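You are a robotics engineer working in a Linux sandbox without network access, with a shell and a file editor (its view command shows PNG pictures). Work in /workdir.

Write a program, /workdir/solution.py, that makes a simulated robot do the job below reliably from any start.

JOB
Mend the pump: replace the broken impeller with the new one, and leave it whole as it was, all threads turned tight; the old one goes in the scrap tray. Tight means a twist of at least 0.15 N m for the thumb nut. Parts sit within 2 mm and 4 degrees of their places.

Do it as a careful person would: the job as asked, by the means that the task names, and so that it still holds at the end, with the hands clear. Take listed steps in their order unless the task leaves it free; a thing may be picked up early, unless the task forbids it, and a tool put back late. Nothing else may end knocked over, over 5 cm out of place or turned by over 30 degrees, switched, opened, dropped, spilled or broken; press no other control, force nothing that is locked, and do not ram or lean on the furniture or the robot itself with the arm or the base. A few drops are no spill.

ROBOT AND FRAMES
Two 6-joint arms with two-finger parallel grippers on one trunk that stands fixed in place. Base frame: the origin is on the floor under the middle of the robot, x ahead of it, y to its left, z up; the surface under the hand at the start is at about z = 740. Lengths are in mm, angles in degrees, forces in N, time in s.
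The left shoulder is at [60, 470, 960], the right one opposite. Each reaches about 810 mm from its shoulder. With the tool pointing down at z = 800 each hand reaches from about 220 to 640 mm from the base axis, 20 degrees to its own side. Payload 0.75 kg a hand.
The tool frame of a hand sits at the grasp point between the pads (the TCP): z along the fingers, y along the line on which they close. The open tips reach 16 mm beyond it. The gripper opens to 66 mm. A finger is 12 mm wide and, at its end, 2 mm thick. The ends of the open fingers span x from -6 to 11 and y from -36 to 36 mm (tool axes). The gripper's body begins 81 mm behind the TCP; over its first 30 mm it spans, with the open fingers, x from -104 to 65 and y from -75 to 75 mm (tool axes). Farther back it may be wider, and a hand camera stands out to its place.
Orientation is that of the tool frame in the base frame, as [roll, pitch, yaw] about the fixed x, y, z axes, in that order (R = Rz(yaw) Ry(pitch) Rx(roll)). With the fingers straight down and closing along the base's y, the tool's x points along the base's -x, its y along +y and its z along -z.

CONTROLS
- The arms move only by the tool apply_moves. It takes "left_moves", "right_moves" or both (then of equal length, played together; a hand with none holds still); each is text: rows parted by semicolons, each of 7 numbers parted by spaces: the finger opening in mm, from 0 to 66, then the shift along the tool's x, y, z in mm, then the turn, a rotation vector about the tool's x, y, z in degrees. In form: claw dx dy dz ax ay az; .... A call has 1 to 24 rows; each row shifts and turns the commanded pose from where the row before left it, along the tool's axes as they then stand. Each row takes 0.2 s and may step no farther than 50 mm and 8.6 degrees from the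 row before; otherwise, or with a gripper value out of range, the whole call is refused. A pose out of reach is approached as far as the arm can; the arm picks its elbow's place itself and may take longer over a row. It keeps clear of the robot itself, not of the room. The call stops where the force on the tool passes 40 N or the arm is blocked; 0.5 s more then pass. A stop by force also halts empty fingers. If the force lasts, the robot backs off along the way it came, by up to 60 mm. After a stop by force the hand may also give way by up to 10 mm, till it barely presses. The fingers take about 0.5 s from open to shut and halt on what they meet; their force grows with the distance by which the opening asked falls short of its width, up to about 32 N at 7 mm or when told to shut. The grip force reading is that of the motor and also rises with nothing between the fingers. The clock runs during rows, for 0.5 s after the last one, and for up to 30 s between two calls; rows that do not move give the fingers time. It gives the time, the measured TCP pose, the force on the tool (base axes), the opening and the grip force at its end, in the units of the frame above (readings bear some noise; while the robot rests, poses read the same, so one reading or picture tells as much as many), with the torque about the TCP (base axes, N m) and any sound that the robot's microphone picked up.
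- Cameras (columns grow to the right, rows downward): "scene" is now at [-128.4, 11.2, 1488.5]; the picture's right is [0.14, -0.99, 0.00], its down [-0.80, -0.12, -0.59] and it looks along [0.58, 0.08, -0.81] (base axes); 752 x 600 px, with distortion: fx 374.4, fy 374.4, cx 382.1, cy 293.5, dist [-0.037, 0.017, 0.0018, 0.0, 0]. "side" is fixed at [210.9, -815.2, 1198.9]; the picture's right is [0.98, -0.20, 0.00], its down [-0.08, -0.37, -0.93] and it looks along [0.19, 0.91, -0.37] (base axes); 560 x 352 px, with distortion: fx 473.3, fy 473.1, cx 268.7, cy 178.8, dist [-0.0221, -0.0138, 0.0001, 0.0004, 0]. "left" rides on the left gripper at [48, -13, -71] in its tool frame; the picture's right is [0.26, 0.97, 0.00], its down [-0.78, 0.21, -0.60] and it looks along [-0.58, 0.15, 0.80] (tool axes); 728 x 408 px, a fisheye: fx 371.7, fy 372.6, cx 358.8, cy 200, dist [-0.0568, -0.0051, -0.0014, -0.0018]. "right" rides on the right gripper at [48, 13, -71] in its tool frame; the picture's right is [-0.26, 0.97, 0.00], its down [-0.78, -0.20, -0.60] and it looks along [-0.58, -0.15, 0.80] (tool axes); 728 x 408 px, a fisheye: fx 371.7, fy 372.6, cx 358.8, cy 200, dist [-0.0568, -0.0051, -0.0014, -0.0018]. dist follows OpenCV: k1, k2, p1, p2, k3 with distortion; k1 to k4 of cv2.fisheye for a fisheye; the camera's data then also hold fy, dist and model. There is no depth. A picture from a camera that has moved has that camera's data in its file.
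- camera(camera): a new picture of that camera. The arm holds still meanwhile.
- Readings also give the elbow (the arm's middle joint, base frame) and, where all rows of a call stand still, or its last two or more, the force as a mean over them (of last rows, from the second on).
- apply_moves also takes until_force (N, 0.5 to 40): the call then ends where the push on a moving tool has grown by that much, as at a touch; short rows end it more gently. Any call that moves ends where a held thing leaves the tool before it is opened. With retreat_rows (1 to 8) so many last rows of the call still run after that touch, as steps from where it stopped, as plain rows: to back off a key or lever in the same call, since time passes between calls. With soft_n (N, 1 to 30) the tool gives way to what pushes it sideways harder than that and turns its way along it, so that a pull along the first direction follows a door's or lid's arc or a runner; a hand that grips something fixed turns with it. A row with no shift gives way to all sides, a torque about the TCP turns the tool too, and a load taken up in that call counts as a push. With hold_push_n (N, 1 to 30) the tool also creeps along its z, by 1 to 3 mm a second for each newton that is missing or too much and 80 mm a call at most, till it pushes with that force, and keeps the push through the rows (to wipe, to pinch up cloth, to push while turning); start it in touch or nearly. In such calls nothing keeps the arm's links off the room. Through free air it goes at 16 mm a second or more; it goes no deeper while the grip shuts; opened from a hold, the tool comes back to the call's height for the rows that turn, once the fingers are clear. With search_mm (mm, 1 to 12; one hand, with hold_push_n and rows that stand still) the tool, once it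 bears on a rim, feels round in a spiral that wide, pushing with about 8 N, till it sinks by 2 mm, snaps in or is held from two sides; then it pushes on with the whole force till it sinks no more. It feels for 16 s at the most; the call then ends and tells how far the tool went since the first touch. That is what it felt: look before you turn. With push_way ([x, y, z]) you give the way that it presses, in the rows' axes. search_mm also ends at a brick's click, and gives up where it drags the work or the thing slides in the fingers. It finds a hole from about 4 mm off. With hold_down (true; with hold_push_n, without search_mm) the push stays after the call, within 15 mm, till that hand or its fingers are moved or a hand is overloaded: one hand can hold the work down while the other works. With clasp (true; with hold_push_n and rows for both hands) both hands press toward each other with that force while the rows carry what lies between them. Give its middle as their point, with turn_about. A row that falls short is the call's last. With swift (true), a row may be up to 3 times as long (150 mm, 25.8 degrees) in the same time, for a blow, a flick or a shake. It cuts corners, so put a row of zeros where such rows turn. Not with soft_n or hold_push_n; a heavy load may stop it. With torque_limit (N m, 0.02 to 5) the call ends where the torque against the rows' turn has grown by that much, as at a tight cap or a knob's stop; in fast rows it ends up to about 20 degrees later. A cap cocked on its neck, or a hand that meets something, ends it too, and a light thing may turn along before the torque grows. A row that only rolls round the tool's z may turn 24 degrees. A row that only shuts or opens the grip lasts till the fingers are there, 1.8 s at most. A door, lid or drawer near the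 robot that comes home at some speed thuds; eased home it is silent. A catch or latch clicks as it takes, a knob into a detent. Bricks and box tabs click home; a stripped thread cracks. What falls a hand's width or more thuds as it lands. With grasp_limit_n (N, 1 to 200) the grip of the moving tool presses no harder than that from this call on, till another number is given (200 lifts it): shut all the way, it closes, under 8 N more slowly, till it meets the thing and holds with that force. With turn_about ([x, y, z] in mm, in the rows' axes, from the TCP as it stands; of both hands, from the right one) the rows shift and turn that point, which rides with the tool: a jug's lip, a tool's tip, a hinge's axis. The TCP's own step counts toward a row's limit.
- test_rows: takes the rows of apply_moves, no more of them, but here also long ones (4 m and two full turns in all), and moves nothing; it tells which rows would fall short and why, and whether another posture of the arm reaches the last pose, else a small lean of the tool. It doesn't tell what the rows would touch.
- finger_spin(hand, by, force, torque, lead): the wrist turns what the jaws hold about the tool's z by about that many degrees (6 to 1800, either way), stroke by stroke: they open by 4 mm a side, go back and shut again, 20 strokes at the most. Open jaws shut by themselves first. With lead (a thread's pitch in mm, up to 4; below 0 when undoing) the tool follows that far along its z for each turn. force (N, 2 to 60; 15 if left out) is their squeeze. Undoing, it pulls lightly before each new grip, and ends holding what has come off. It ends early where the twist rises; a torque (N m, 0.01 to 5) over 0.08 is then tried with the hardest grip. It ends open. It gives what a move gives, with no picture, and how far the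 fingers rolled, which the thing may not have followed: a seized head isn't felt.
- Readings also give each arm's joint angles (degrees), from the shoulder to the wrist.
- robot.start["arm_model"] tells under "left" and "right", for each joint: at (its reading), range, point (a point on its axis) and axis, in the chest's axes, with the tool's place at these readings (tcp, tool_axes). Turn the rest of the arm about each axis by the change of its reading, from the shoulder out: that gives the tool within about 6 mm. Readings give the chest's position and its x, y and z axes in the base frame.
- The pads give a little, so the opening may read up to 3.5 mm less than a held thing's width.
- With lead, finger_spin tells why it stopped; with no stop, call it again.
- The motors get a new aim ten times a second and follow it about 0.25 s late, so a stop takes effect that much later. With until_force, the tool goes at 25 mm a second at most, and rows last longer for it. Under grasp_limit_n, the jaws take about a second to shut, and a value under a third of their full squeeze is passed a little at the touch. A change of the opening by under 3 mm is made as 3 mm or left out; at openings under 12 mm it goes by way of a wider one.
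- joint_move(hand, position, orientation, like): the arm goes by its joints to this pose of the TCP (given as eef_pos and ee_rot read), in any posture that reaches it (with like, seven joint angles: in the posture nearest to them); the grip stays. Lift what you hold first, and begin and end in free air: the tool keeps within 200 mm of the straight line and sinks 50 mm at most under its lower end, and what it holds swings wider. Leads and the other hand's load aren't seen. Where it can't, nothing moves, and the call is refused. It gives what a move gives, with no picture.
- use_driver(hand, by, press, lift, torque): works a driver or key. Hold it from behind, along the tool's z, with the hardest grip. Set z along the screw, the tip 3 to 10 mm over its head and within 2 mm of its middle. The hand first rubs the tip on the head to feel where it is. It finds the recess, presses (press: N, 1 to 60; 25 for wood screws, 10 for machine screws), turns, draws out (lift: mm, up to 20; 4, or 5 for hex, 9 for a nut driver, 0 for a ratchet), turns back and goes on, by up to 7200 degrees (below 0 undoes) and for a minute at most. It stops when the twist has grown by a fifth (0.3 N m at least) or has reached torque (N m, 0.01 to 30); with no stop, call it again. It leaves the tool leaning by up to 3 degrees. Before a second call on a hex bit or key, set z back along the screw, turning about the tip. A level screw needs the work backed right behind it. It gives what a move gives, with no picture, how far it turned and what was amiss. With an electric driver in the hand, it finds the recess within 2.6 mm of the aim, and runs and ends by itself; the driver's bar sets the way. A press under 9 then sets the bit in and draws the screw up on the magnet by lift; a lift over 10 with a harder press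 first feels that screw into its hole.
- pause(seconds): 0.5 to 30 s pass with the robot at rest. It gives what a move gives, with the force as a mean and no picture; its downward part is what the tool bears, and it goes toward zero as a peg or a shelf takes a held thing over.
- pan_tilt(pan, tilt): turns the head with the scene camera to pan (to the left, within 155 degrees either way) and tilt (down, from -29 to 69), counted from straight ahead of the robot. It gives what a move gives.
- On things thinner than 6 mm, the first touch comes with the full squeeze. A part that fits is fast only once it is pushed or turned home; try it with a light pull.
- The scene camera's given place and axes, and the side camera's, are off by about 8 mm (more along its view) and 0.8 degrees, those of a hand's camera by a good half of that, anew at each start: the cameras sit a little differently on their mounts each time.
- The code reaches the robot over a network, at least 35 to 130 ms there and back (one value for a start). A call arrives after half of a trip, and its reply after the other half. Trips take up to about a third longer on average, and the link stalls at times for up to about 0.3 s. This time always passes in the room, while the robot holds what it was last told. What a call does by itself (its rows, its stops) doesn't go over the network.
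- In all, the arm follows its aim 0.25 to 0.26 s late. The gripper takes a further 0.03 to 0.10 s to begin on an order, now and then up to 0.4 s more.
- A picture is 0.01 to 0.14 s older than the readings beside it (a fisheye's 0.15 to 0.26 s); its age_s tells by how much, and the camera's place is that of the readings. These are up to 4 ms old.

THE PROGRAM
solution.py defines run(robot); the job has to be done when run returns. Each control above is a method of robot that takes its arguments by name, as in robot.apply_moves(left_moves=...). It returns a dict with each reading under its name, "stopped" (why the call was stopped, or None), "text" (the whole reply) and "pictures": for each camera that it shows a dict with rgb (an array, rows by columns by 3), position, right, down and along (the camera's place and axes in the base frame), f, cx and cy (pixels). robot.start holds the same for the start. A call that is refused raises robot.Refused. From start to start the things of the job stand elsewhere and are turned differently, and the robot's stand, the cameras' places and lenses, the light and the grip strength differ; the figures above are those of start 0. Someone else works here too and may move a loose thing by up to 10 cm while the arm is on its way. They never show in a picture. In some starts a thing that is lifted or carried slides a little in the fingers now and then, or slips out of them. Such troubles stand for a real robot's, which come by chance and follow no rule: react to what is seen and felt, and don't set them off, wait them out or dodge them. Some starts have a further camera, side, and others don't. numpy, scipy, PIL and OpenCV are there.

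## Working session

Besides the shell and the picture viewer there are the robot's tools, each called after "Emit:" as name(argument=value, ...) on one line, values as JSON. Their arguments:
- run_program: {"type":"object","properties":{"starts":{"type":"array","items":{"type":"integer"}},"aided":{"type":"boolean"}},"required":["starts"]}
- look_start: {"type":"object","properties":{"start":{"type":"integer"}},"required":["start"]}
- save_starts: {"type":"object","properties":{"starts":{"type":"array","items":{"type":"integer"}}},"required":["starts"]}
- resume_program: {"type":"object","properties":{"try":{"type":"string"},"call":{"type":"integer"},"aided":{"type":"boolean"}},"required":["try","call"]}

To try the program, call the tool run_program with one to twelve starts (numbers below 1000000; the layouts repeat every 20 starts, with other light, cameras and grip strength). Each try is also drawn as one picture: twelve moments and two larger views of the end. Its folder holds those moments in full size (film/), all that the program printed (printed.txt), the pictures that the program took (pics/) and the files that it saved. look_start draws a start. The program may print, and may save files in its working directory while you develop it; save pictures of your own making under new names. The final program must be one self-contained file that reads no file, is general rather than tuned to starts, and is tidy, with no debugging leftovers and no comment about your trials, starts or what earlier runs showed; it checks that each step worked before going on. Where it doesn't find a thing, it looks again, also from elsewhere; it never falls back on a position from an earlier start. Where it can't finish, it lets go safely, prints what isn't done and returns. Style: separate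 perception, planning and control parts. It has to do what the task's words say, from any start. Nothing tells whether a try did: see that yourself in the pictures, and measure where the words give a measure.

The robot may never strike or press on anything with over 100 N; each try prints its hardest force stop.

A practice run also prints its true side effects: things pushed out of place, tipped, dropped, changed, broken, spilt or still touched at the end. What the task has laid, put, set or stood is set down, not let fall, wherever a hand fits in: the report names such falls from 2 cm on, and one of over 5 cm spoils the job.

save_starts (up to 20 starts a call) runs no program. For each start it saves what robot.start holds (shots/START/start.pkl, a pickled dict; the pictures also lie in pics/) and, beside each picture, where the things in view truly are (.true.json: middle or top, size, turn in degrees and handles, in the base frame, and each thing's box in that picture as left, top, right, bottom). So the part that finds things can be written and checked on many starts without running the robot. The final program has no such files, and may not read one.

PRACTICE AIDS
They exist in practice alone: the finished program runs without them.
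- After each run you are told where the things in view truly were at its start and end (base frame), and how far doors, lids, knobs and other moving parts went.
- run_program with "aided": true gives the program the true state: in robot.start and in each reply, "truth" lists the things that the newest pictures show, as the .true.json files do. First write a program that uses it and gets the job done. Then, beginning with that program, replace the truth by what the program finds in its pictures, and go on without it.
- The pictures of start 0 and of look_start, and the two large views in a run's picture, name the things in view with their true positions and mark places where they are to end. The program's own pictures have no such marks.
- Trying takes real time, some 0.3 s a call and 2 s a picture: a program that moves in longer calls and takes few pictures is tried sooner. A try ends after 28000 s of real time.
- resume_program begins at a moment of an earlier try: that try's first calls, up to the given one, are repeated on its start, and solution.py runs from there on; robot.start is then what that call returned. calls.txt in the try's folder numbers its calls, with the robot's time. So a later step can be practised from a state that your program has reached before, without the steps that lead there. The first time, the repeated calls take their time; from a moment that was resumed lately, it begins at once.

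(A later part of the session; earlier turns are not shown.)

```bash
cd /workdir && cat src/*.py
```

```text
"""Mend the pump: take off the thumb nuts and the cover, swap the impeller, and put it all together again.

Lengths are in mm and angles in degrees. Poses are 4 x 4 matrices.
"""
import cv2
import numpy as np
from numpy.linalg import inv, norm
from scipy.spatial.transform import Rotation

# ======================================================================================================
# Geometry
# ======================================================================================================

UP = np.array([0.0, 0.0, 1.0])
UPPER_ARM, FOREARM, HAND = 305.9, 300.0, 199.75


def pose(axes=None, origin=(0, 0, 0)):
    result = np.eye(4)
    if axes is not None:
        result[:3, :3] = axes
    result[:3, 3] = origin
    return result


def shift(x, y, z):
    return pose(None, (x, y, z))


def turn(vector):
    return Rotation.from_rotvec(vector, degrees=True).as_matrix()


def turn_of(axes):
    return Rotation.from_matrix(axes).as_rotvec(degrees=True)


def about_z(angle):
    c, s = np.cos(np.radians(angle)), np.sin(np.radians(angle))
    return np.array([[c, -s, 0], [s, c, 0], [0, 0, 1.0]])


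def about_y(angle):
    c, s = np.cos(np.radians(angle)), np.sin(np.radians(angle))
    return np.array([[c, 0, s], [0, 1.0, 0], [-s, 0, c]])


def step(six):
    """The pose that shifts by the first three numbers and turns by the last three."""
    return pose(turn(six[3:]), six[:3])


def step_of(frame):
    return np.r_[frame[:3, 3], turn_of(frame[:3, :3])]


def carry(frame, points):
    return np.asarray(points, float) @ frame[:3, :3].T + frame[:3, 3]


def wrap(angle):
    return (angle + 180.0) % 360.0 - 180.0


def bearing(vector):
    return np.degrees(np.arctan2(vector[1], vector[0]))


def polar(radius, angle, z=0.0):
    return np.array([radius * np.cos(np.radians(angle)), radius * np.sin(np.radians(angle)), z])


def upright(x, y, z, yaw=0.0):
    return pose(about_z(yaw), (x, y, z))


def tilt_of(frame):
    return np.degrees(np.arccos(np.clip(frame[2, 2], -1, 1)))


def tool_axes(heading, lean=0.0):
    """Fingers down, the camera looking along the heading, and the tips swung that way by the lean."""
    return about_z(heading) @ about_y(-lean) @ np.diag([-1.0, 1.0, -1.0])


def forward(joints, shoulder):
    axes = about_z(joints[0]) @ about_y(joints[1])
    point = shoulder + axes[:, 2] * UPPER_ARM
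    axes = axes @ about_y(joints[2])
    point = point + axes[:, 2] * FOREARM
    axes = axes @ about_z(joints[3]) @ about_y(joints[4]) @ about_z(joints[5])
    return pose(axes, point + axes[:, 2] * HAND)


def backward(tool, shoulder):
    """The joint angles, with the elbow up, that bring the tool to this pose."""
    wrist = tool[:3, 3] - tool[:3, 2] * HAND - shoulder
    elbow = np.arccos(np.clip((wrist @ wrist - UPPER_ARM ** 2 - FOREARM ** 2) / (2 * UPPER_ARM * FOREARM), -1, 1))
    lift = np.arctan2(norm(wrist[:2]), wrist[2]) - np.arctan2(FOREARM * np.sin(elbow),
                                                              UPPER_ARM + FOREARM * np.cos(elbow))
    swing = np.arctan2(wrist[1], wrist[0])
    rest = (about_z(np.degrees(swing)) @ about_y(np.degrees(lift + elbow))).T @ tool[:3, :3]
    return np.degrees([swing, lift, elbow, np.arctan2(rest[1, 2], rest[0, 2]),
                       np.arccos(np.clip(rest[2, 2], -1, 1)), np.arctan2(rest[2, 1], -rest[2, 0])])


# ======================================================================================================
# Perception: the shapes of the parts
# ======================================================================================================

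TABLE = 740.0
STUDS = [polar(52.0, angle) for angle in (90.0, 205.0, 335.0)]
FLANGE = 68.0
NUT_SEAT = 73.0
NUT_HEIGHT = 36.0


class Shape:
    """The edges of a rigid thing in its own frame, and the upright cylinders that hide them."""

    def __init__(self):
        self.points = np.zeros((0, 3))
        self.tangents = np.zeros((0, 3))
        self.facing = np.zeros((0, 3))
        self.barrels = []
        self.solids = []

    def _add(self, points, tangents, facing=None):
        self.points = np.vstack([self.points, points])
        self.tangents = np.vstack([self.tangents, tangents])
        self.facing = np.vstack([self.facing, np.zeros_like(points) if facing is None else facing])
        return self

    def ring(self, radius, z, centre=(0, 0), span=(0.0, 360.0), pitch=2.0, near_side=False):
        count = max(3, int(np.radians(span[1] - span[0]) * radius / pitch))
        angles = np.radians(span[0] + (np.arange(count) + 0.5) / count * (span[1] - span[0]))
        out = np.c_[np.cos(angles), np.sin(angles), np.zeros(count)]
        return self._add(out * radius + (centre[0], centre[1], z), np.cross(UP, out), out if near_side else None)

    def line(self, start, end, pitch=2.0, near_side=False):
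        start, end = np.array(start, float), np.array(end, float)
        count = max(2, int(norm(end - start) / pitch))
        along = np.tile((end - start) / norm(end - start), (count, 1))
        points = start + ((np.arange(count) + 0.5) / count)[:, None] * (end - start)
        return self._add(points, along, np.cross(along, UP) if near_side else None)

    def oblong(self, half_x, half_y, corner, z, pitch=5.0, near_side=False):
        for quarter in range(4):
            a, b = (half_x, half_y) if quarter % 2 == 0 else (half_y, half_x)
            axes = about_z(90 * quarter)
            self.line(axes @ (a, corner - b, z), axes @ (a, b - corner, z), pitch, near_side)
            if corner > 0:
                self.ring(corner, z, axes @ (a - corner, b - corner, 0), (90 * quarter, 90 * quarter + 90),
                          pitch, near_side)
        return self

    def barrel(self, radius, low, high, centre=(0, 0), pitch=2.0):
        """An upright cylinder whose two outlines count as edges."""
        self.barrels.append((centre[0], centre[1], radius, low, high, pitch))
        return self

    def solid(self, radius, low, high, centre=(0, 0)):
        self.solids.append((centre[0], centre[1], radius, low, high))
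        return self

    def plus(self, other, frame, edges=True):
        """This shape together with another that stands upright at the frame; without edges it only hides."""
        both = Shape()._add(self.points, self.tangents, self.facing)
        both.barrels, both.solids = list(self.barrels), list(self.solids)
        x, y, z = frame[:3, 3]
        for a, b, radius, low, high in other.solids:
            both.solid(radius, low + z, high + z, carry(frame, (a, b, 0)))
        if edges:
            axes = frame[:3, :3].T
            both._add(carry(frame, other.points), other.tangents @ axes, other.facing @ axes)
            for a, b, radius, low, high, pitch in other.barrels:
                both.barrel(radius, low + z, high + z, carry(frame, (a, b, 0)), pitch)
        return both

    def hides(self, points, eye):
        hidden = np.zeros(len(points), bool)
        way = eye - points
        rise = np.where(np.abs(way[:, 2]) < 1e-6, 1e-6, way[:, 2])
        flat = (way[:, :2] ** 2).sum(1) + 1e-9
        for x, y, radius, low, high in self.solids:
            a, b = (low + 0.3 - points[:, 2]) / rise, (high - 0.3 - points[:, 2]) / rise
            enter, leave = np.clip(np.minimum(a, b), 0, 1), np.clip(np.maximum(a, b), 0, 1)
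            offset = points[:, :2] - (x, y)
            nearest = np.clip(-(offset * way[:, :2]).sum(1) / flat, enter, leave)
            hidden |= (leave > enter) & (norm(offset + nearest[:, None] * way[:, :2], axis=1) < radius - 0.3)
        return hidden

    def edges(self, eye):
        """The edge points that can be seen from the eye, with their tangents."""
        way = eye - self.points
        shown = ~self.facing.any(axis=1) | ((way * self.facing).sum(1) > 0.12 * norm(way, axis=1))
        points, tangents = [self.points[shown]], [self.tangents[shown]]
        for x, y, radius, low, high, pitch in self.barrels:
            towards = eye[:2] - (x, y)
            if norm(towards) < 1.5 * radius:
                continue
            spread = np.degrees(np.arccos(radius / norm(towards)))
            count = max(2, int((high - low) / pitch))
            heights = low + (np.arange(count) + 0.5) / count * (high - low)
            for side in (-1, 1):
                points.append(polar(radius, bearing(towards) + side * spread) + (x, y, 0) + np.outer(heights, UP))
                tangents.append(np.tile(side * UP, (count, 1)))
        points, tangents = np.vstack(points), np.vstack(tangents)
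        shown = ~self.hides(points, eye)
        return points[shown], tangents[shown]


def nut_shape():
    nut = Shape().ring(11.7, NUT_HEIGHT).barrel(11.9, 25, 35).barrel(5.85, 4, 22).ring(8.1, 1.4, pitch=1.5)
    return nut.solid(11.7, 24, NUT_HEIGHT).solid(5.85, 0, 24.6).solid(8.1, 0, 1.4)


def cover_shape():
    cover = Shape().ring(17.2, 55).ring(13.9, 55).barrel(17.2, 38, 53)
    cover.ring(34.1, 27.3, pitch=4).ring(37.2, 24.4, pitch=3)
    cover.solid(17.2, 20, 55).solid(34.1, 0, 27.3).solid(37.2, 0, 24.4)
    for radius in (42, 52, 62):
        cover.solid(11, 4, 26, polar(radius, 35))
    for stud in STUDS:
        cover.solid(9, 0, 5, stud)
    return cover


def motor_shape():
    motor = Shape().oblong(74.4, 64.4, 8.3, 14.5).oblong(75.2, 65.1, 8.3, 7.5, near_side=True)
    motor.solid(40, 55, FLANGE).solid(38, 14, 60)
    for stud in STUDS:
        motor.solid(9, FLANGE - 6, FLANGE, stud)
    return motor


def finger_shape(gap):
    """The outlines of both fingers as the hand's camera sees them."""
    fingers = Shape()
    for side in (-1, 1):
        def at(x, y, z):
            return x, side * (y + gap / 2), z
        fingers.line(at(8.9, 3.1, 14.4), at(17.4, 21.0, -27.4), pitch=1.8)
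        fingers.line(at(4.7, 0.0, 16.2), at(-0.6, 0.0, 16.2), pitch=0.7)
        fingers.line(at(-1.8, 0.1, 14.6), at(-18.3, 4.7, -31.3), pitch=1.7)
    return fingers


def finger_hulls(gap):
    """Convex pieces that together cover the fingers."""
    wedge = [(8.5, 0, 16.2), (8.5, 2.3, 16.2), (-1.2, 0, 16.2), (-1.2, 2.3, 16.2),
             (19.6, 4, -38), (19.6, 25.7, -38), (-26, 6.8, -52), (-20, 25, -38)]
    heel = [(x, y, z) for x, z in ((19, -36), (25, -43), (28, -52), (27, -62), (0, -66), (-26, -52))
            for y in (4, 30)]
    return [np.array(piece) * (1, side, 1) + (0, side * gap / 2, 0) for piece in (wedge, heel) for side in (-1, 1)]


NUT, COVER, MOTOR = nut_shape(), cover_shape(), motor_shape()


# ======================================================================================================
# Perception: pictures, and fitting shapes to their edges
# ======================================================================================================


class View:
    """One picture with its lens and the camera's pose."""

    def __init__(self, picture):
        self.rgb = picture["rgb"]
        self.size = np.array(self.rgb.shape[1::-1])
        self.image = cv2.GaussianBlur(self.rgb.astype(np.float32), (0, 0), 0.7)
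        axes = np.column_stack([picture["right"], picture["down"], picture["along"]])
        self.camera = pose(Rotation.from_matrix(axes).as_matrix(), picture["position"])
        self.focal = np.array([picture["f"], picture.get("fy", picture["f"])], float)
        self.centre = np.array([picture["cx"], picture["cy"]], float)
        self.fisheye = picture.get("model") == "fisheye"
        self.dist = np.array(picture.get("dist", np.zeros(5)), float)
        self.blind = np.zeros(self.rgb.shape[:2], np.uint8)
        if self.fisheye:
            rows, columns = np.indices(self.blind.shape)
            self.blind[np.hypot(columns - self.centre[0], rows - self.centre[1]) > 0.94 * self.focal[0]] = 1

    def project(self, points):
        """Pixels of points that are given in the camera's frame."""
        k = self.dist
        if self.fisheye:
            radius = np.hypot(points[..., 0], points[..., 1]) + 1e-9
            angle = np.minimum(np.arctan2(radius, points[..., 2]), 1.5)
            a = angle * angle
            bent = angle * (1 + a * (k[0] + a * (k[1] + a * (k[2] + a * k[3]))))
            return points[..., :2] * (bent / radius)[..., None] * self.focal + self.centre
        depth = np.maximum(points[..., 2], 1e-3)
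        x, y = points[..., 0] / depth, points[..., 1] / depth
        a = x * x + y * y
        gain = 1 + a * (k[0] + a * (k[1] + a * k[4]))
        bent = np.stack([x * gain + 2 * k[2] * x * y + k[3] * (a + 2 * x * x),
                         y * gain + k[2] * (a + 2 * y * y) + 2 * k[3] * x * y], -1)
        return bent * self.focal + self.centre

    def pixels(self, points):
        return self.project(carry(inv(self.camera), points))

    def on_level(self, pixels, z):
        """Where the rays of these pixels meet the level z."""
        lens = np.array([[self.focal[0], 0, self.centre[0]], [0, self.focal[1], self.centre[1]], [0, 0, 1]])
        straighten = cv2.fisheye.undistortPoints if self.fisheye else cv2.undistortPoints
        flat = straighten(np.array(pixels, float).reshape(-1, 1, 2), lens, self.dist).reshape(-1, 2)
        rays = np.c_[flat, np.ones(len(flat))] @ self.camera[:3, :3].T
        return self.camera[:3, 3] + rays * ((z - self.camera[2, 3]) / rays[:, 2:])

    def sample(self, field, pixels):
        cells = np.clip(np.rint(pixels), 0, self.size - 1).astype(int)
        return field[cells[..., 1], cells[..., 0]]

    def shows(self, pixels):
        inside = ((pixels > 3) & (pixels < self.size - 4)).all(axis=-1)
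        return inside & (self.sample(self.blind, pixels) == 0)

    def cover_up(self, hulls, margin=3):
        """Leaves out the part of the picture behind these convex bodies, given in the camera's frame."""
        covered = np.zeros_like(self.blind)
        for corners in hulls:
            shares = np.linspace(0, 1, 7)[:, None, None, None]
            points = (corners[:, None] * shares + corners[None] * (1 - shares)).reshape(-1, 3)
            cv2.fillConvexPoly(covered, cv2.convexHull(np.rint(self.project(points)).astype(np.int32)), 1)
        self.blind |= cv2.dilate(covered, np.ones((2 * margin + 1, 2 * margin + 1)))

    def outline(self, shape, frame):
        """The shape's edge points in sight, their pixels and their normals in the picture."""
        local = inv(self.camera) @ frame
        points, tangents = shape.edges(inv(local)[:3, 3])
        pixels = self.project(carry(local, points))
        along = self.project(carry(local, points + 0.1 * tangents)) - pixels
        along /= norm(along, axis=1)[:, None] + 1e-12
        return points, pixels, np.c_[along[:, 1], -along[:, 0]]

    def nearest_edges(self, pixels, normals, reach):
        """How far along each normal the likeliest edge lies, and whether there is one."""
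        offsets = np.arange(-reach - 1, reach + 1.01, 0.5)
        across = pixels[:, None] + offsets[None, :, None] * normals[:, None]
        along = np.c_[-normals[:, 1], normals[:, 0]][:, None]
        profile = 0.0
        for slide in (-1.5, 0.0, 1.5):
            at = (across + slide * along).astype(np.float32)
            profile += cv2.remap(self.image, at[..., 0], at[..., 1], cv2.INTER_LINEAR,
                                 borderMode=cv2.BORDER_REPLICATE) / 3
        slope = norm(profile[:, 2:] - profile[:, :-2], axis=2)
        offsets = offsets[1:-1]
        peak = np.zeros(slope.shape, bool)
        peak[:, 1:-1] = (slope[:, 1:-1] >= slope[:, :-2]) & (slope[:, 1:-1] > slope[:, 2:])
        merit = np.sqrt(slope) * peak * np.exp(-0.5 * (offsets / (0.7 * reach)) ** 2)
        best, each = np.clip(merit.argmax(1), 1, len(offsets) - 2), np.arange(len(pixels))
        before, top, after = slope[each, best - 1], slope[each, best], slope[each, best + 1]
        distance = offsets[best] + 0.25 * np.clip((before - after) / (before - 2 * top + after - 1e-6), -1, 1)
        return distance, (merit.max(1) > 0) & (top > 4.0)

    def edge_maps(self):
        """Edge strength for each of eight directions."""
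        dx, dy = cv2.Sobel(self.image, -1, 1, 0) / 8, cv2.Sobel(self.image, -1, 0, 1) / 8
        channel = (dx ** 2 + dy ** 2).argmax(2)[..., None]
        dx, dy = np.take_along_axis(dx, channel, 2)[..., 0], np.take_along_axis(dy, channel, 2)[..., 0]
        strength = np.hypot(dx, dy)
        strength = strength / (strength + 5) * (self.blind == 0)
        direction = np.arctan2(dy, dx)
        return [(strength * np.cos(direction - k * np.pi / 8) ** 12).astype(np.float32) for k in range(8)]


class Fit:
    """Where a shape was found, which share of its edge points agree, and how many of them were in sight."""

    def __init__(self, frame, share=0.0, count=0, spread=None):
        self.frame, self.share, self.count = frame, share, count
        self.spread = np.eye(6) * 1e6 if spread is None else spread

    def good(self, share=0.5, count=40):
        return self.share >= share and self.count >= count


def refine(view, shape, frame, doubt, expected=None, reaches=(6, 4, 3, 2, 2)):
    """Draws the shape onto the edges near it. Doubt is the covariance of a step from the expected pose."""
    expected = frame if expected is None else expected
    stiffness = inv(doubt)
    fit = Fit(frame)
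    for reach in reaches:
        points, pixels, normals = view.outline(shape, frame)
        seen = view.shows(pixels)
        if seen.sum() < 12:
            return Fit(frame)
        points, pixels, normals = points[seen], pixels[seen], normals[seen]
        distance, found = view.nearest_edges(pixels, normals, reach)
        local = inv(view.camera) @ frame
        slopes = np.stack([((view.project(carry(local @ step(0.01 * axis), points)) - pixels) * normals).sum(1)
                           for axis in np.eye(6)], 1) / 0.01
        strayed = step_of(inv(expected) @ frame)
        change = np.zeros(6)
        for _ in range(5):
            weights = 0.5 * found / (1 + ((distance - slopes @ change) / (reach / 3)) ** 2) ** 2
            system = (slopes.T * weights) @ slopes + stiffness
            change = np.linalg.solve(system, (slopes.T * weights) @ distance - stiffness @ strayed)
        frame = frame @ step(change)
        fit = Fit(frame, np.mean(found & (np.abs(distance - slopes @ change) < 0.9)), len(points), inv(system))
    return fit


def search(view, shape, frame, doubt, samples=1000):
    """The pose, within the doubt, at which the shape lies best on the picture's edges."""
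    points, pixels, normals = view.outline(shape, frame)
    if len(points) < 12:
        return frame
    stride = max(1, len(points) // 250)
    points, pixels, normals = points[::stride], pixels[::stride], normals[::stride]
    bins = np.rint(np.arctan2(normals[:, 1], normals[:, 0]) / np.pi * 8).astype(int) % 8
    local, maps, random = inv(view.camera) @ frame, view.edge_maps(), np.random.default_rng(0)
    middle, spread = np.zeros(6), doubt
    for blur in (11, 9, 7, 5, 3, 3):
        fields = np.stack([cv2.GaussianBlur(cv2.dilate(m, np.ones((blur, blur))), (0, 0), blur / 2) for m in maps])
        neutral = 1.3 * fields.mean()
        fields[:, view.blind > 0] = fields[:, [0, -1], :] = fields[:, :, [0, -1]] = neutral
        steps = random.multivariate_normal(middle, spread, samples)
        steps[0] = middle
        moved = points @ turn(steps[:, 3:]).transpose(0, 2, 1) + steps[:, None, :3]
        cells = np.clip(np.rint(view.project(carry(local, moved))), 0, view.size - 1).astype(int)
        best = steps[np.argsort(-fields[bins, cells[..., 1], cells[..., 0]].mean(1))[:samples // 40]]
        middle, spread = best.mean(0), 1.5 * np.cov(best.T) + 1e-4 * doubt
    return frame @ step(best[0])


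def doubt_of(sideways, height, tilt, yaw):
    return np.diag(np.square([sideways, sideways, height, tilt, tilt, yaw], dtype=float))


def camera_doubt(view, frame, shifts, turns):
    """What an unsure camera pose means for a thing at the frame, as the covariance of a step of the thing."""
    local = inv(view.camera) @ frame
    slopes = np.stack([step_of(inv(local) @ step(0.01 * axis) @ local) for axis in np.eye(6)], 1) / 0.01
    return slopes @ doubt_of(shifts, shifts, turns, turns) @ slopes.T


def locate(view, shape, frame, doubt, enough=0.55):
    """Fits the shape where it is expected, and searches round about if that does not convince."""
    fit = refine(view, shape, frame, doubt)
    if fit.share < enough:
        other = refine(view, shape, search(view, shape, frame, doubt), doubt, frame)
        if other.share > fit.share:
            fit = other
    return fit


def find_fingers(view, tool, gap):
    """The tool's pose in the picture, from the outlines of the dark fingers."""
    shape = finger_shape(gap)
    points, pixels, normals = view.outline(shape, tool)
    local = inv(view.camera) @ tool
    middles = view.project(carry(local, np.outer(np.sign(points[:, 1]), (0, gap / 2 + 3, 0)) + (4, 0, 0)))
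    outward = normals * np.sign(((pixels - middles) * normals).sum(1))[:, None]
    light = cv2.GaussianBlur(np.log(view.image.mean(2) + 10), (0, 0), 1.5)
    across, along = np.arange(-12, 12.1, 0.75), np.arange(-16, 16.1, 2.0)
    shifts = np.stack(np.meshgrid(across, across, along), -1).reshape(-1, 3)
    tried = view.project(carry(local, points)[None] + shifts[:, None])
    contrast = view.sample(light, tried + 2 * outward) - view.sample(light, tried - 2 * outward)
    best = shifts[np.clip(contrast, -0.5, 0.7).mean(1).argmax()]
    return refine(view, shape, view.camera @ shift(*best) @ local, doubt_of(10, 10, 0.3, 0.3), tool)


# ======================================================================================================
# Control: the arms
# ======================================================================================================


class Trouble(Exception):
    """A step did not work."""


class Arm:
    """One arm. Its poses are true ones: the joint offsets learnt from the pictures are allowed for."""

    FRICTION = np.array([0.28, 0.6, 0.55, 0.3, 0.2, 0.45])
    LEVERS = np.array([9.5, 9.5, 6.0, 3.0, 3.5, 0.8])

    def __init__(self, robot, side):
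        self.robot, self.side = robot, side
        self.sign = 1.0 if side == "left" else -1.0
        start = robot.start
        self.shoulder = np.array(start["chest position"]) + start["arm_model"][side]["point"][1]
        self.offsets = np.array([0.0, -1.0, 1.5, 0.0, -1.5, 0.0])
        self.take_readings(start)
        self.aim = self.read.copy()
        self.claw = 66.0
        self.lag = np.zeros(6)
        self.given_mount = inv(self.read) @ View(start["pictures"][side]).camera
        self.mount = self.given_mount

    def take_readings(self, reply):
        axes = Rotation.from_euler("xyz", reply[self.side + "_ee_rot"], degrees=True).as_matrix()
        self.read = pose(axes, reply[self.side + "_eef_pos"])
        self.gap = reply[self.side + "_finger_gap"]
        self.force = np.array(reply[self.side + "_force"])
        self.torque = np.array(reply[self.side + "_torque"])
        self.reply = reply
        return reply

    @property
    def joints(self):
        return backward(self.read, self.shoulder)

    @property
    def tool(self):
        return forward(self.joints + self.offsets, self.shoulder)

    def joints_for(self, tool):
        return backward(tool, self.shoulder) - self.offsets

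    def send(self, aims, claw=None, rest=0, pace=40.0, twist=8.0, **options):
        """Leads the commanded pose through these aims."""
        self.claw = self.claw if claw is None else claw
        rows, at = [], self.aim
        for aim in aims:
            whole = step_of(inv(at) @ aim)
            count = int(max(1, np.ceil(norm(whole[:3]) / pace), np.ceil(norm(whole[3:]) / twist)))
            stations = [at @ step(whole * k / count) for k in range(count + 1)]
            rows += [(step_of(inv(a) @ b), b) for a, b in zip(stations, stations[1:])]
            at = aim
        rows += [(np.zeros(6), at)] * rest
        for first in range(0, len(rows), 24):
            batch = rows[first:first + 24]
            text = "; ".join(" ".join("%.3f" % value for value in (self.claw, *row)) for row, _ in batch)
            reply = self.take_readings(self.robot.apply_moves(**{self.side + "_moves": text}, **options))
            if reply["stopped"]:
                self.aim = self.read.copy()
                break
            self.aim = batch[-1][1]
        return reply

    def move(self, *tools, **options):
        return self.send([forward(self.joints_for(tool) + self.lag, self.shoulder) for tool in tools], **options)

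    def settle(self, tool, within=0.5, tries=6):
        """Brings the tool onto the pose, leading each joint by its friction, and tells how far off it rests."""
        wanted = self.joints_for(tool)
        for _ in range(tries):
            if self.miss(tool) < within:
                break
            before = self.joints
            error = wanted - before
            way = np.sign(error) * (np.abs(error) * self.LEVERS > 0.35 * within)
            lead = wanted + self.lag + way * self.FRICTION
            hold = wanted + self.lag
            self.send([forward(lead, self.shoulder)] * 3 + [forward(hold, self.shoulder)], rest=1)
            self.lag += np.clip(0.7 * (wanted - self.joints), -0.3, 0.3) * np.abs(way)
        return self.miss(tool)

    def miss(self, tool):
        error = step_of(inv(tool) @ self.tool)
        return np.hypot(norm(error[:3]), 0.5 * norm(error[3:]))

    def grip(self, claw, **options):
        return self.send([], claw=claw, rest=3, **options)

    def look(self):
        view = View(self.robot.camera(camera=self.side)["pictures"][self.side])
        self.read = view.camera @ inv(self.given_mount)
        view.camera = self.tool @ self.mount
        view.cover_up([carry(inv(self.mount), hull) for hull in finger_hulls(self.gap)])
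        return view

    def calibrate(self):
        """Learns how the camera sits on the hand."""
        self.take_readings(self.robot.pause(seconds=0.5))
        view = View(self.robot.camera(camera=self.side)["pictures"][self.side])
        self.given_mount = inv(self.read) @ view.camera
        fit = find_fingers(view, self.read, self.gap)
        if fit.good(0.7, 80):
            self.mount = inv(fit.frame) @ view.camera
        return fit.good(0.7, 80)


class Calibration:
    """A Kalman filter over the joint offsets of both arms and the pump's place, fed by sightings of the pump."""

    def __init__(self, arms, pump):
        self.arms = arms
        self.place = np.r_[pump[:2, 3], bearing(pump[:, 0])]
        self.doubt = np.diag(np.square([1, 1, 1, 2.5, 2.5, 2.5] * 2 + [12, 12, 5]))

    @property
    def pump(self):
        return upright(self.place[0], self.place[1], TABLE, self.place[2])

    def learn(self, arm, view, fit):
        first = 6 * self.arms.index(arm)
        slots = np.r_[first:first + 6, 12:15]
        local, joints, middle = inv(view.camera) @ fit.frame, arm.joints, shift(0, 0, 100)

        def mismatch(state):
            seen = forward(joints + state[:6], arm.shoulder) @ arm.mount @ local
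            return step_of(inv(upright(state[6], state[7], TABLE, state[8]) @ middle) @ seen @ middle)

        self.doubt += np.diag(np.square([0.03] * 12 + [0.3, 0.3, 0.1]))
        prior = np.r_[self.arms[0].offsets, self.arms[1].offsets, self.place]
        state = prior.copy()
        for _ in range(3):
            error = mismatch(state[slots])
            slopes = np.zeros((6, 15))
            slopes[:, slots] = np.stack([mismatch(state[slots] + 0.01 * axis) - error for axis in np.eye(9)], 1) / 0.01
            gain = self.doubt @ slopes.T @ inv(slopes @ self.doubt @ slopes.T + doubt_of(1.0, 1.0, 0.35, 0.3))
            state = prior - gain @ (error + slopes @ (prior - state))
        self.doubt -= gain @ slopes @ self.doubt
        self.arms[0].offsets, self.arms[1].offsets, self.place = state[:6], state[6:12], state[12:]
        view.camera = arm.tool @ arm.mount
        fit.frame = view.camera @ local
```

```bash
cd /workdir && for f in dev/dbg.py dev/e1.py dev/e3.py dev/logwrap.py dev/load.py dev/mont.py dev/build.py dev/pumpfit.py; do echo "### $f"; cat $f; done; ls runs/006_start0 runs/006_start0/film; cat shots/0/pics/*scene.true.json 2>/dev/null | head -80
```

```text
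### dev/dbg.py
np.set_printoptions(precision=2, suppress=True, linewidth=200)
_out = open('dev.txt', 'w')
def say(*a):
    print(*[('%.2f' % x if isinstance(x, float) else x) for x in a], file=_out, flush=True)
def overlay(view, items, name=None, sc=2):
    im = cv2.resize(view.rgb[:, :, ::-1], None, fx=sc, fy=sc, interpolation=cv2.INTER_CUBIC)
    for c in cv2.findContours(cv2.resize(view.blind, None, fx=sc, fy=sc), cv2.RETR_LIST, cv2.CHAIN_APPROX_NONE)[0]:
        cv2.polylines(im, [c], True, (255, 0, 255), 1)
    for k, (shape, frame) in enumerate(items):
        P, px, n = view.outline(shape, frame)
        for p in px[view.shows(px)]:
            q = (p + .5) * sc - .5
            cv2.circle(im, (int(q[0] * 16), int(q[1] * 16)), 16, [(0, 255, 0), (255, 255, 0), (0, 255, 255)][k % 3], -1, cv2.LINE_AA, 4)
    if name: cv2.imwrite(name + '.jpg', im, [cv2.IMWRITE_JPEG_QUALITY, 92])
    return im
def truth(r, name): return [t for t in r['truth'] if t['name'] == name and 'centre' in t]
def brief(r):
    return '; '.join(l for l in r['text'].split('\n') if not any(w in l for w in ('joint angles', 'elbow', 'chest', 'head pan', 'left_', 'right_', 'joints allow')))
def state(arm, tag=''):
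    say(tag, 'p', arm.tool[:3, 3], 'F', arm.force, 'Tq', arm.torque, 'gap', arm.gap, 'gf', arm.reply[arm.side + '_finger_force'], brief(arm.reply))
### dev/e1.py
def whole(nuts=(0, 1, 2), cover=True):
    s = MOTOR.plus(COVER, shift(0, 0, FLANGE)) if cover else MOTOR
    for k in nuts: s = s.plus(NUT, shift(*(STUDS[k] + (0, 0, NUT_SEAT))))
    return s
def setup(robot):
    L, R = Arm(robot, 'left'), Arm(robot, 'right')
    m = truth(robot.start, 'pump motor')[0]
    cal = Calibration([L, R], upright(m['centre'][0], m['centre'][1], TABLE, m['yaw']))
    for a in (L, R):
        a.move(pose(tool_axes(0), (350, a.sign * 330, 1000)), rest=2); say('calib', a.calibrate(), step_of(inv(a.given_mount) @ a.mount))
    return L, R, cal
_n = [0]
def sight(arm, cal, shape, save=True):
    v = arm.look(); f = locate(v, shape, cal.pump, camera_doubt(v, cal.pump, 6, 2.5) + doubt_of(1, 1, .1, 1), 0.6)
    _n[0] += 1
    if save: overlay(v, [(shape, f.frame)], 'ov%02d' % _n[0])
    d = step_of(inv(cal.pump) @ f.frame)
    if f.good(0.4): cal.learn(arm, v, f)
    say('sight', _n[0], f.share, f.count, 'innov', d, 'after', step_of(inv(cal.pump) @ f.frame), 'off', arm.offsets)
    return v, f
def things(robot, arm, names=('thumb nut', 'pump motor')):
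    r = robot.camera(camera='scene')
    say('   truth', [(t['name'][-6:], t['centre'], t['yaw'], t['tilt']) for n in names for t in truth(r, n)])
def run(robot):
    L, R, cal = setup(robot); A = R
    p = cal.pump[:3, 3]; az = bearing(p - A.shoulder)
    for back, z, dy in ((60, 950, 0), (50, 900, 50), (50, 900, -50)):
        A.move(pose(tool_axes(az + dy), p - polar(back, az + dy) + (0, 0, z - TABLE)), rest=2); sight(A, cal, whole())
    k = 2
    at = lambda f, h: f @ pose(inv(f[:3, :3]) @ f[:3, :3] @ about_z(-cal.place[2]) @ tool_axes(az), STUDS[k] + (0, 0, h))
    A.move(at(cal.pump, 140), claw=40, rest=2); say('settle', A.settle(at(cal.pump, 140)))
    v, f = sight(A, cal, whole())
    A.move(at(f.frame, 115), pace=12, rest=2); say('settle', A.settle(at(f.frame, 115)))
    v, f = sight(A, cal, whole()); say('rel', step_of(inv(at(f.frame, 115)) @ A.tool))
    say('settle', A.settle(at(f.frame, 115))); state(A, 'before')
    A.grip(0, grasp_limit_n=20); state(A, 'shut'); A.look()
    for i in range(6):
        A.take_readings(robot.finger_spin(hand=A.side, by=-360, force=20, lead=-1.0)); state(A, 'spin'); things(robot, A); A.look()
### dev/e3.py
def rows(A, rr, **kw):
    r = A.take_readings(A.robot.apply_moves(**{A.side + '_moves': '; '.join(' '.join('%.3f' % x for x in q) for q in rr)}, **kw))
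    for q in rr: A.aim = A.aim @ step(np.array(q[1:], float)); A.claw = q[0]
    if r['stopped']: A.aim = A.read.copy()
    return r
def nut_truth(robot):
    r = robot.camera(camera='right'); say('    ', [(t['centre'], t['yaw'], t['tilt']) for t in truth(r, 'thumb nut')[2:] + truth(r, 'pump motor')])
def run(robot):
    L, R, cal = setup(robot); A = R
    p = cal.pump[:3, 3]; az = bearing(p - A.shoulder)
    for back, z, dy in ((60, 950, 0), (50, 900, 50), (50, 900, -50)):
        A.move(pose(tool_axes(az + dy), p - polar(back, az + dy) + (0, 0, z - TABLE)), rest=2); sight(A, cal, whole(), False)
    k = 2
    at = lambda f, h, d=0: f @ pose(about_z(-cal.place[2]) @ tool_axes(az + d), STUDS[k] + (0, 0, h))
    A.move(at(cal.pump, 140, -120), claw=36, rest=2)
    v, f = sight(A, cal, whole(), False)
    T = at(f.frame, 115, -120)
    A.move(T, pace=12, rest=2)
    for i in range(4):
        A.send([forward(backward(A.aim, A.shoulder) + 0.8 * (A.joints_for(T) - A.joints), A.shoulder)], rest=1); say('miss', step_of(inv(T) @ A.tool))
    Z = [0] * 6
    for i in range(16):
        rows(A, [[0] + Z] + [[0, 0, 0, -0.053, 0, 0, -23.9]] * 10 + [[0] + Z], grasp_limit_n=20); state(A, 'turned %d' % i)
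        if i % 2: nut_truth(robot)
        rows(A, [[34] + Z] + [[34, 0, 0, 0, 0, 0, 23.9]] * 10 + [[34] + Z])
    rows(A, [[0] + Z, [0] + Z])
    for i in range(3):
        A.send([shift(0, 0, 4) @ A.aim], pace=2); state(A, 'lift'); nut_truth(robot)
### dev/logwrap.py


import pickle as _pk, traceback as _tb
class _Log:
    def __init__(s, robot):
        s._r = robot; s.start = robot.start; s.Refused = robot.Refused; s.tag = None
        s.log = [('start', {}, s._slim(robot.start), None)]
    def _slim(s, r):
        o = {k: v for k, v in r.items() if k != 'pictures'}
        o['pictures'] = {c: {k: v for k, v in p.items() if k != 'rgb'} for c, p in r.get('pictures', {}).items()}
        return o
    def __getattr__(s, name):
        f = getattr(s._r, name)
        def g(**kw):
            r = f(**kw); s.log.append((name, kw, s._slim(r), s.tag)); return r
        return g
_run = run
def run(robot):
    w = _Log(robot)
    try:
        _run(w)
    except Exception:
        print(_tb.format_exc())
    finally:
        _pk.dump(w.log, open('log.pkl', 'wb'))
### dev/load.py
import pickle,glob,cv2,os
def load(run):
    """list of (name, kwargs, reply, tag); pictures get their rgb lazily through 'file'"""
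    run=run if os.path.isdir(run) else sorted(glob.glob(f'/workdir/runs/{run}*'))[-1]
    log=pickle.load(open(glob.glob(run+'/**/log.pkl',recursive=True)[0],'rb'))
    files={}
    for f in sorted(glob.glob(run+'/pics/*.png'),key=lambda f:int(os.path.basename(f).split('_')[0])):
        files.setdefault(os.path.basename(f)[:-4].split('_',1)[1],[]).append(f)
    need={}
    for e in log:
        for c,p in e[2]['pictures'].items(): need.setdefault(c,[]).append(p)
    for c,ps in need.items():
        for p,f in zip(ps[::-1],files.get(c,[])[::-1]): p['file']=f
    return log
def pic(p):
    q=dict(p); q['rgb']=cv2.imread(p['file'])[:,:,::-1].copy(); return q
### dev/mont.py
import sys,cv2,numpy as np,os
# usage: mont.py out cols scale file[:x0,y0,x1,y1] ...
out=sys.argv[1]; cols=int(sys.argv[2]); sc=float(sys.argv[3]); ims=[]
for a in sys.argv[4:]:
    f,*c=a.split(':'); im=cv2.imread(f)
    if c: x0,y0,x1,y1=map(int,c[0].split(',')); im=im[y0:y1,x0:x1]
    im=cv2.resize(im,None,fx=sc,fy=sc,interpolation=cv2.INTER_CUBIC if sc>=1 else cv2.INTER_AREA)
    cv2.putText(im,os.path.basename(f)[:-4],(4,14),0,0.45,(0,255,255),1); ims.append(im)
h=max(i.shape[0] for i in ims); w=max(i.shape[1] for i in ims)
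ims=[np.pad(i,((0,h-i.shape[0]),(0,w-i.shape[1]),(0,0))) for i in ims]
while len(ims)%cols: ims.append(np.zeros_like(ims[0]))
cv2.imwrite(out,np.vstack([np.hstack(ims[k:k+cols]) for k in range(0,len(ims),cols)]))
### dev/build.py
import sys,glob
s=''.join(open(f).read() for f in sorted(glob.glob('/workdir/src/*.py')))
for f in sys.argv[1:]: s+='\n\n'+open(f).read()
open('/workdir/solution.py','w').write(s.rstrip('\n')+'\n')
### dev/pumpfit.py
import sys; sys.path.insert(0,'/workdir/dev')
from vis0 import *; from load import *
from scipy.optimize import least_squares
STUDS=[(52*np.cos(np.radians(a)),52*np.sin(np.radians(a))) for a in (90,205,335)]
par=dict(px=75,py=65,ph=8,pr=8,pox=0,poy=0,to=17,ti=14,tz=123,br=35,bz=98,nr=11.5,sr=6,fr=8,fz=75,kz=97,kr=11.8)
def plate(p,z):
    a,b,r=p['px'],p['py'],p['pr']; out=[line((a,-b+r,z),(a,b-r,z),25),line((a-r,b,z),(-a+r,b,z),25),line((-a,b-r,z),(-a,-b+r,z),25),line((-a+r,-b,z),(a-r,-b,z),25)]
    for k,(sx,sy) in enumerate([(1,1),(-1,1),(-1,-1),(1,-1)]):
        P,D=circle(sx*(a-r),sy*(b-r),z,r,16); out.append((P[4*k+1:4*k+4],D[4*k+1:4*k+4]))
    return np.vstack([o[0] for o in out])+(p['pox'],p['poy'],0),np.vstack([o[1] for o in out])
def make(p):
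    def model(eye):
        c=[plate(p,p['ph']),circle(0,0,p['tz'],p['to'],50),circle(0,0,p['tz'],p['ti'],40),circle(0,0,p['bz'],p['br'],80),sides(0,0,p['to'],104,121,eye)]
        sol=[(0,0,p['to'],90,p['tz']),(0,0,p['br']-1,60,p['bz']),(0,0,40,55,72),(0,0,38,0,60)]
        for x,y in STUDS:
            c+=[circle(x,y,109,p['nr'],30),sides(x,y,p['sr'],78,94,eye,4),circle(x,y,p['fz'],p['fr'],16),sides(x,y,p['kr'],99,108,eye,3)]
            sol+=[(x,y,11.5,p['kz'],109),(x,y,p['sr'],73,100),(x,y,9,62,73)]
        P=np.vstack([k[0] for k in c]); D=np.vstack([k[1] for k in c])
        return P,D,~hidden(P,eye,sol)
    return model
def pumpT(truth):
    nuts=np.array([t['centre'][:2] for t in truth if t['name']=='thumb nut']); m=[t for t in truth if t['name']=='pump motor'][0]
    f=lambda x:np.r_[np.min(np.linalg.norm(apply(pose(turn([0,0,x[2]]),(x[0],x[1],0)),np.c_[STUDS,[0,0,0]])[None,:,:2]-nuts[:,None],axis=2),1),x[:2]-m['centre'][:2],x[2]-m['yaw']]
    x=least_squares(f,[m['centre'][0]+.1,m['centre'][1]+.1,m['yaw']+.1]).x
    return pose(turn([0,0,x[2]]),(x[0],x[1],740))
def bundle(items,par,make,keys,rng=3):
    obs=[]
    for v,T in items:
        eye=inv(T)[:3,3]; P,D,ok=make(par)(eye); px,nrm=normals(v,T,P,D); ok&=inside(v,px); d,good=seek(v,px[ok],nrm[ok],rng)
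        J=[((v.project(apply(nudge(T,e*1e-2),P[ok]))-px[ok])*nrm[ok]).sum(1)*100 for e in np.eye(6)]
        K=[((v.project(apply(T,make({**par,k:par[k]+.01})(eye)[0][ok]))-px[ok])*nrm[ok]).sum(1)*100 for k in keys]
        obs.append((np.stack(J,1),np.stack(K,1),d,good))
    n=len(keys); A=np.zeros((sum(len(o[2]) for o in obs),n+6*len(obs))); i=0
    for k,(J,K,d,g) in enumerate(obs): A[i:i+len(d),:n]=K; A[i:i+len(d),n+6*k:n+6*k+6]=J; i+=len(d)
    d=np.concatenate([o[2] for o in obs]); g=np.concatenate([o[3] for o in obs]); x=np.zeros(A.shape[1])
    for _ in range(5):
        w=g/(1+((d-A@x)/(rng/3))**2)**2; x=np.linalg.solve((A.T*w)@A+.05*np.eye(len(x)),(A.T*w)@d)
    for k,dx in zip(keys,x): par[k]+=dx
    return [(v,nudge(T,x[n+6*k:n+6*k+6])) for k,(v,T) in enumerate(items)]
if __name__=='__main__':
    log=load('003_start0'); W=pumpT(log[0][2]['truth']); print(W)
    views=[View(pic(e[2]['pictures'][c])) for e in log[1:] for c in ('right','left') if c in e[2]['pictures']]
    items=[]
    for v in views[7:19]+views[26:]:
        darkmask(v); T0=inv(v.T)@W; T=search(v,make(par),T0); T,q,n=fit(v,make(par),T); E=W@inv(T)
        print('%.2f'%q,n,E[:3,3]-v.T[:3,3],Rot.from_matrix(E[:3,:3]@v.T[:3,:3].T).as_rotvec(degrees=True)); items.append((v,T,q))
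    its=[(v,T) for v,T,q in items if q>0.3]
    for r in (5,4,4,3,3,2,2,2): its=bundle(its,par,make,[k for k in par if k not in('kz','tz')],r)
    print({k:round(float(x),2) for k,x in par.items()})
    cv2.imwrite('view/a.png',np.vstack([np.hstack([draw(*its[k][:1],make(par),its[k][1])[:600,300:1100] for k in ks]) for ks in ((0,3),(9,10))]))
runs/006_start0:
calls.txt
dev.txt
film
film.png
log.pkl
pics
printed.txt
solution.py

runs/006_start0/film:
00_0s.png
01_13s.png
02_25s.png
03_40s.png
04_53s.png
05_68s.png
06_75s.png
07_89s.png
08_103s.png
09_116s.png
10_133s.png
11_142s.png
{"time_s": 0.0, "things": [{"name": "pump motor", "centre": [335.0, 4.0, 784.0], "size": [150.0, 130.0, 88.0], "yaw": -74.0, "tilt": 0, "foot_top_z": [740.0, 828.0], "box": [383, 298, 455, 354]}, {"name": "pump cover", "centre": [347.0, 5.0, 835.0], "size": [117.0, 98.0, 55.0], "yaw": -74.0, "tilt": 0, "foot_top_z": [808.0, 863.0], "box": [395, 288, 448, 324]}, {"name": "new impeller", "centre": [309.0, 265.0, 757.0], "size": [46.0, 46.0, 22.0], "yaw": 24.0, "tilt": 0, "foot_top_z": [746.0, 768.0], "box": [295, 308, 315, 327]}, {"name": "thumb nut", "centre": [385.0, 18.0, 831.0], "size": [24.0, 24.0, 36.0], "yaw": -74.0, "tilt": 0, "foot_top_z": [813.0, 849.0], "box": [411, 276, 423, 291]}, {"name": "thumb nut", "centre": [301.0, 43.0, 831.0], "size": [24.0, 24.0, 36.0], "yaw": -74.0, "tilt": 0, "foot_top_z": [813.0, 849.0], "box": [395, 305, 406, 323]}, {"name": "thumb nut", "centre": [327.0, -47.0, 831.0], "size": [24.0, 24.0, 36.0], "yaw": -74.0, "tilt": 0, "foot_top_z": [813.0, 849.0], "box": [439, 301, 452, 318]}, {"name": "broken impeller", "centre": [334.0, 5.0, 822.0], "size": [44.0, 44.0, 22.0], "yaw": -74.0, "tilt": 0, "foot_top_z": [811.0, 833.0]}, {"name": "scrap tray", "top": [509.0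, -221.0, 744.0], "size": [136.0, 106.0], "yaw": 78.0}, {"name": "brown parts board", "centre": [379.0, 228.0, 749.0], "size": [210.0, 300.0, 18.0], "yaw": -91.0, "tilt": 0, "foot_top_z": [740.0, 758.0], "box": [265, 246, 382, 360]}, {"name": "scrap tray", "centre": [509.0, -221.0, 755.0], "size": [150.0, 120.0, 30.0], "yaw": -102.0, "tilt": 0, "foot_top_z": [740.0, 770.0], "box": [480, 251, 549, 306]}, {"name": "folded work shorts", "centre": [412.0, 537.0, 764.0], "size": [317.0, 278.0, 16.0], "yaw": -89.0, "tilt": 0, "foot_top_z": [756.0, 772.0], "box": [130, 223, 277, 317]}, {"name": "folded work shorts", "centre": [402.0, 532.0, 748.0], "size": [317.0, 278.0, 16.0], "yaw": -91.0, "tilt": 0, "foot_top_z": [737.0, 758.0], "box": [135, 234, 277, 320]}, {"name": "blue work shorts", "centre": [714.0, 286.0, 774.0], "corners": [[621.0, 360.0, 774.0], [676.0, 137.0, 742.0], [795.0, 163.0, 743.0], [769.0, 391.0, 741.0]], "top_z": 855.0, "own_corners": [[668.0, 296.0, 741.0], [677.0, 167.0, 741.0], [781.0, 168.0, 745.0], [807.0, 316.0, 742.0]], "lies_open": 0.18, "neck": [734.0, 211.0, 741.0], "box": [297, 175, 385, 232]}, {"name": "black plug", "centre": [310.0, -418.0, 770.0], "size": [22.0, 13.0, 49.0], "yaw": -90.0, "tilt": 0, "foot_top_z": [746.0, 795.0], "box": [606, 349, 621, 360]}, {"name": "green plug", "centre": [348.0, -418.0, 770.0], "size": [22.0, 13.0, 49.0], "yaw": -90.0, "tilt": 0, "foot_top_z": [746.0, 795.0], "box": [603, 333, 617, 345]}]}
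```

View /workdir/start0/pics/000_scene.png

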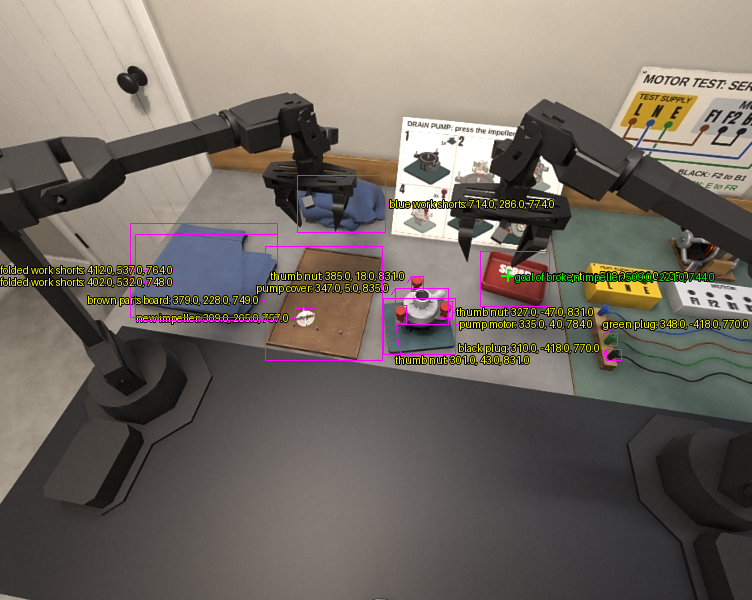

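```bash
cd /workdir && ls runs/006_start0/pics | head -30; cat runs/006_start0/dev.txt | cut -c1-230 | head -70; python3 dev/mont.py view/a.png 2 1 $(ls runs/006_start0/pics/*right.png | sed -n '3p;6p;8p;17p')
```

```text
000_left.json
000_left.png
000_right.json
000_right.png
000_scene.json
000_scene.png
000_side.json
000_side.png
003_left.json
003_left.png
007_right.json
007_right.png
009_right.json
009_right.png
012_right.json
012_right.png
014_right.json
014_right.png
017_right.json
017_right.png
028_right.json
028_right.png
035_right.json
035_right.png
042_right.json
042_right.png
049_right.json
049_right.png
056_right.json
056_right.png
calib True [-2.87 -2.85  9.42 -0.08  0.2  -0.12]
calib True [ 1.05 -1.72  9.16  0.15 -0.06 -0.08]
sight 1 0.82 472 innov [ 8.98  4.7  -1.77  0.67 -1.81 -0.15] after [ 0.06  0.03  0.01  0.01 -0.05 -0.  ] off [-0.09 -1.09  1.45  1.75 -2.11 -0.06]
sight 2 0.76 452 innov [-0.56  0.42  0.86  0.35 -0.19  0.1 ] after [ 0.04  0.25  0.42  0.19 -0.1   0.04] off [-0.17 -0.97  1.33  1.93 -2.04 -0.65]
sight 3 0.82 421 innov [-0.18 -0.77 -0.13 -0.17  0.41 -0.04] after [-0.28 -0.3   0.02 -0.12  0.27 -0.02] off [-0.16 -0.99  1.34  1.79 -1.96 -0.98]
sight 4 0.77 218 innov [ 0.13 -0.5  -0.57  0.12  0.15 -0.02] after [-0.   -0.24 -0.38  0.09  0.12 -0.01] off [-0.16 -0.98  1.28  1.79 -1.87 -0.84]
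miss [ 0.51  0.13 -0.04 -0.06  0.01 -0.06]
miss [ 0.25 -0.02  0.26  0.03  0.01 -0.06]
miss [ 0.05 -0.26  0.67  0.14 -0.08 -0.06]
miss [-0.17 -0.5   0.97  0.14 -0.08 -0.06]
turned 0 p [325.8  -45.68 853.34] F [4.3 9.  3.1] Tq [-0.21  0.06 -0.15] gap 22.40 gf 18.70 time: 28.7
turned 1 p [321.68 -46.18 851.4 ] F [0.8 3.2 3.1] Tq [ 0.26  0.01 -0.16] gap 22.40 gf 18.30 time: 35.7
     [([326.0, -48.0, 832.0], 40.0, 0), ([334.0, 3.0, 784.0], -75.0, 0)]
turned 2 p [324.29 -46.78 852.9 ] F [1.9 5.2 1.1] Tq [-0.24 -0.02 -0.08] gap 22.40 gf 18.00 time: 43.2
turned 3 p [323.28 -46.98 852.49] F [-0.5  2.2  0.9] Tq [ 0.02 -0.09 -0.12] gap 22.60 gf 18.60 time: 50.2
     [([325.0, -49.0, 833.0], 155.0, 0), ([334.0, 2.0, 784.0], -75.0, 0)]
turned 4 p [323.29 -47.07 853.2 ] F [1.3 4.9 0.3] Tq [-0.17  0.06 -0.14] gap 22.40 gf 18.90 time: 56.9
turned 5 p [322.98 -47.37 853.88] F [-0.7  0.6 -0.9] Tq [ 0.04 -0.13 -0.1 ] gap 22.60 gf 18.90 time: 64.0
     [([325.0, -49.0, 834.0], -90.0, 0), ([334.0, 2.0, 784.0], -75.0, 0)]
turned 6 p [323.26 -47.28 854.87] F [2.  5.4 0. ] Tq [-0.02 -0.03 -0.1 ] gap 22.40 gf 18.30 time: 70.9
turned 7 p [323.35 -47.47 855.35] F [1.7 5.9 0.1] Tq [-0.04  0.05 -0.14] gap 22.40 gf 17.90 time: 78.3
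     [([325.0, -49.0, 835.0], 25.0, 0), ([334.0, 2.0, 784.0], -75.0, 0)]
turned 8 p [323.35 -47.37 856.05] F [-0.8  0.  -0.4] Tq [ 0.11 -0.1  -0.1 ] gap 22.40 gf 18.00 time: 85.9
turned 9 p [324.07 -47.26 856.77] F [ 0.8  3.5 -0.3] Tq [ 0.17 -0.08 -0.1 ] gap 22.50 gf 19.10 time: 92.5
     [([325.0, -49.0, 836.0], 140.0, 2), ([334.0, 2.0, 784.0], -75.0, 0)]
turned 10 p [323.45 -47.46 857.45] F [ 3.6  6.3 -0.1] Tq [ 0.09 -0.03 -0.1 ] gap 22.50 gf 18.70 time: 99.2
turned 11 p [324.56 -47.05 858.96] F [1.8 3.7 0.3] Tq [-0.02  0.   -0.11] gap 22.50 gf 18.60 time: 106.2
     [([325.0, -49.0, 837.0], -102.0, 3), ([334.0, 2.0, 784.0], -75.0, 0)]
turned 12 p [323.74 -48.14 859.41] F [-2.2 -2.3 -1.3] Tq [ 0.13 -0.1  -0.09] gap 22.60 gf 18.70 time: 113.1
turned 13 p [324.25 -46.64 860.66] F [-0.2  0.  -0.1] Tq [ 0.19 -0.14 -0.05] gap 22.60 gf 18.70 time: 119.6
     [([326.0, -49.0, 837.0], 15.0, 5), ([334.0, 2.0, 784.0], -75.0, 0)]
turned 14 p [323.95 -47.34 861.24] F [ 0.2  2.1 -0.4] Tq [ 0.16 -0.13 -0.09] gap 22.50 gf 18.80 time: 126.3
turned 15 p [323.94 -47.04 862.24] F [ 2.7  5.  -1. ] Tq [ 0.17  0.02 -0.09] gap 22.60 gf 18.60 time: 132.7
     [([325.0, -49.0, 836.0], 132.0, 2), ([334.0, 2.0, 784.0], -75.0, 0)]
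lift p [323.72 -48.73 862.78] F [ 2.   2.1 -2.5] Tq [ 0.16 -0.15  0.11] gap 22.50 gf 17.60 time: 139.6
     [([324.0, -50.0, 836.0], 131.0, 0), ([334.0, 2.0, 784.0], -75.0, 0)]
lift p [323.81 -48.51 864.76] F [ 0.4  0.5 -5.1] Tq [ 0.22 -0.21  0.08] gap 22.50 gf 17.10 time: 140.8
     [([324.0, -50.0, 838.0], 131.0, 0), ([334.0, 2.0, 784.0], -75.0, 0)]
lift p [323.8  -48.3  866.34] F [ 0.6  2.4 -6. ] Tq [ 0.2  -0.18  0.05] gap 22.50 gf 17.00 time: 142.1
     [([324.0, -50.0, 840.0], 131.0, 0), ([334.0, 2.0, 784.0], -75.0, 0)]
```

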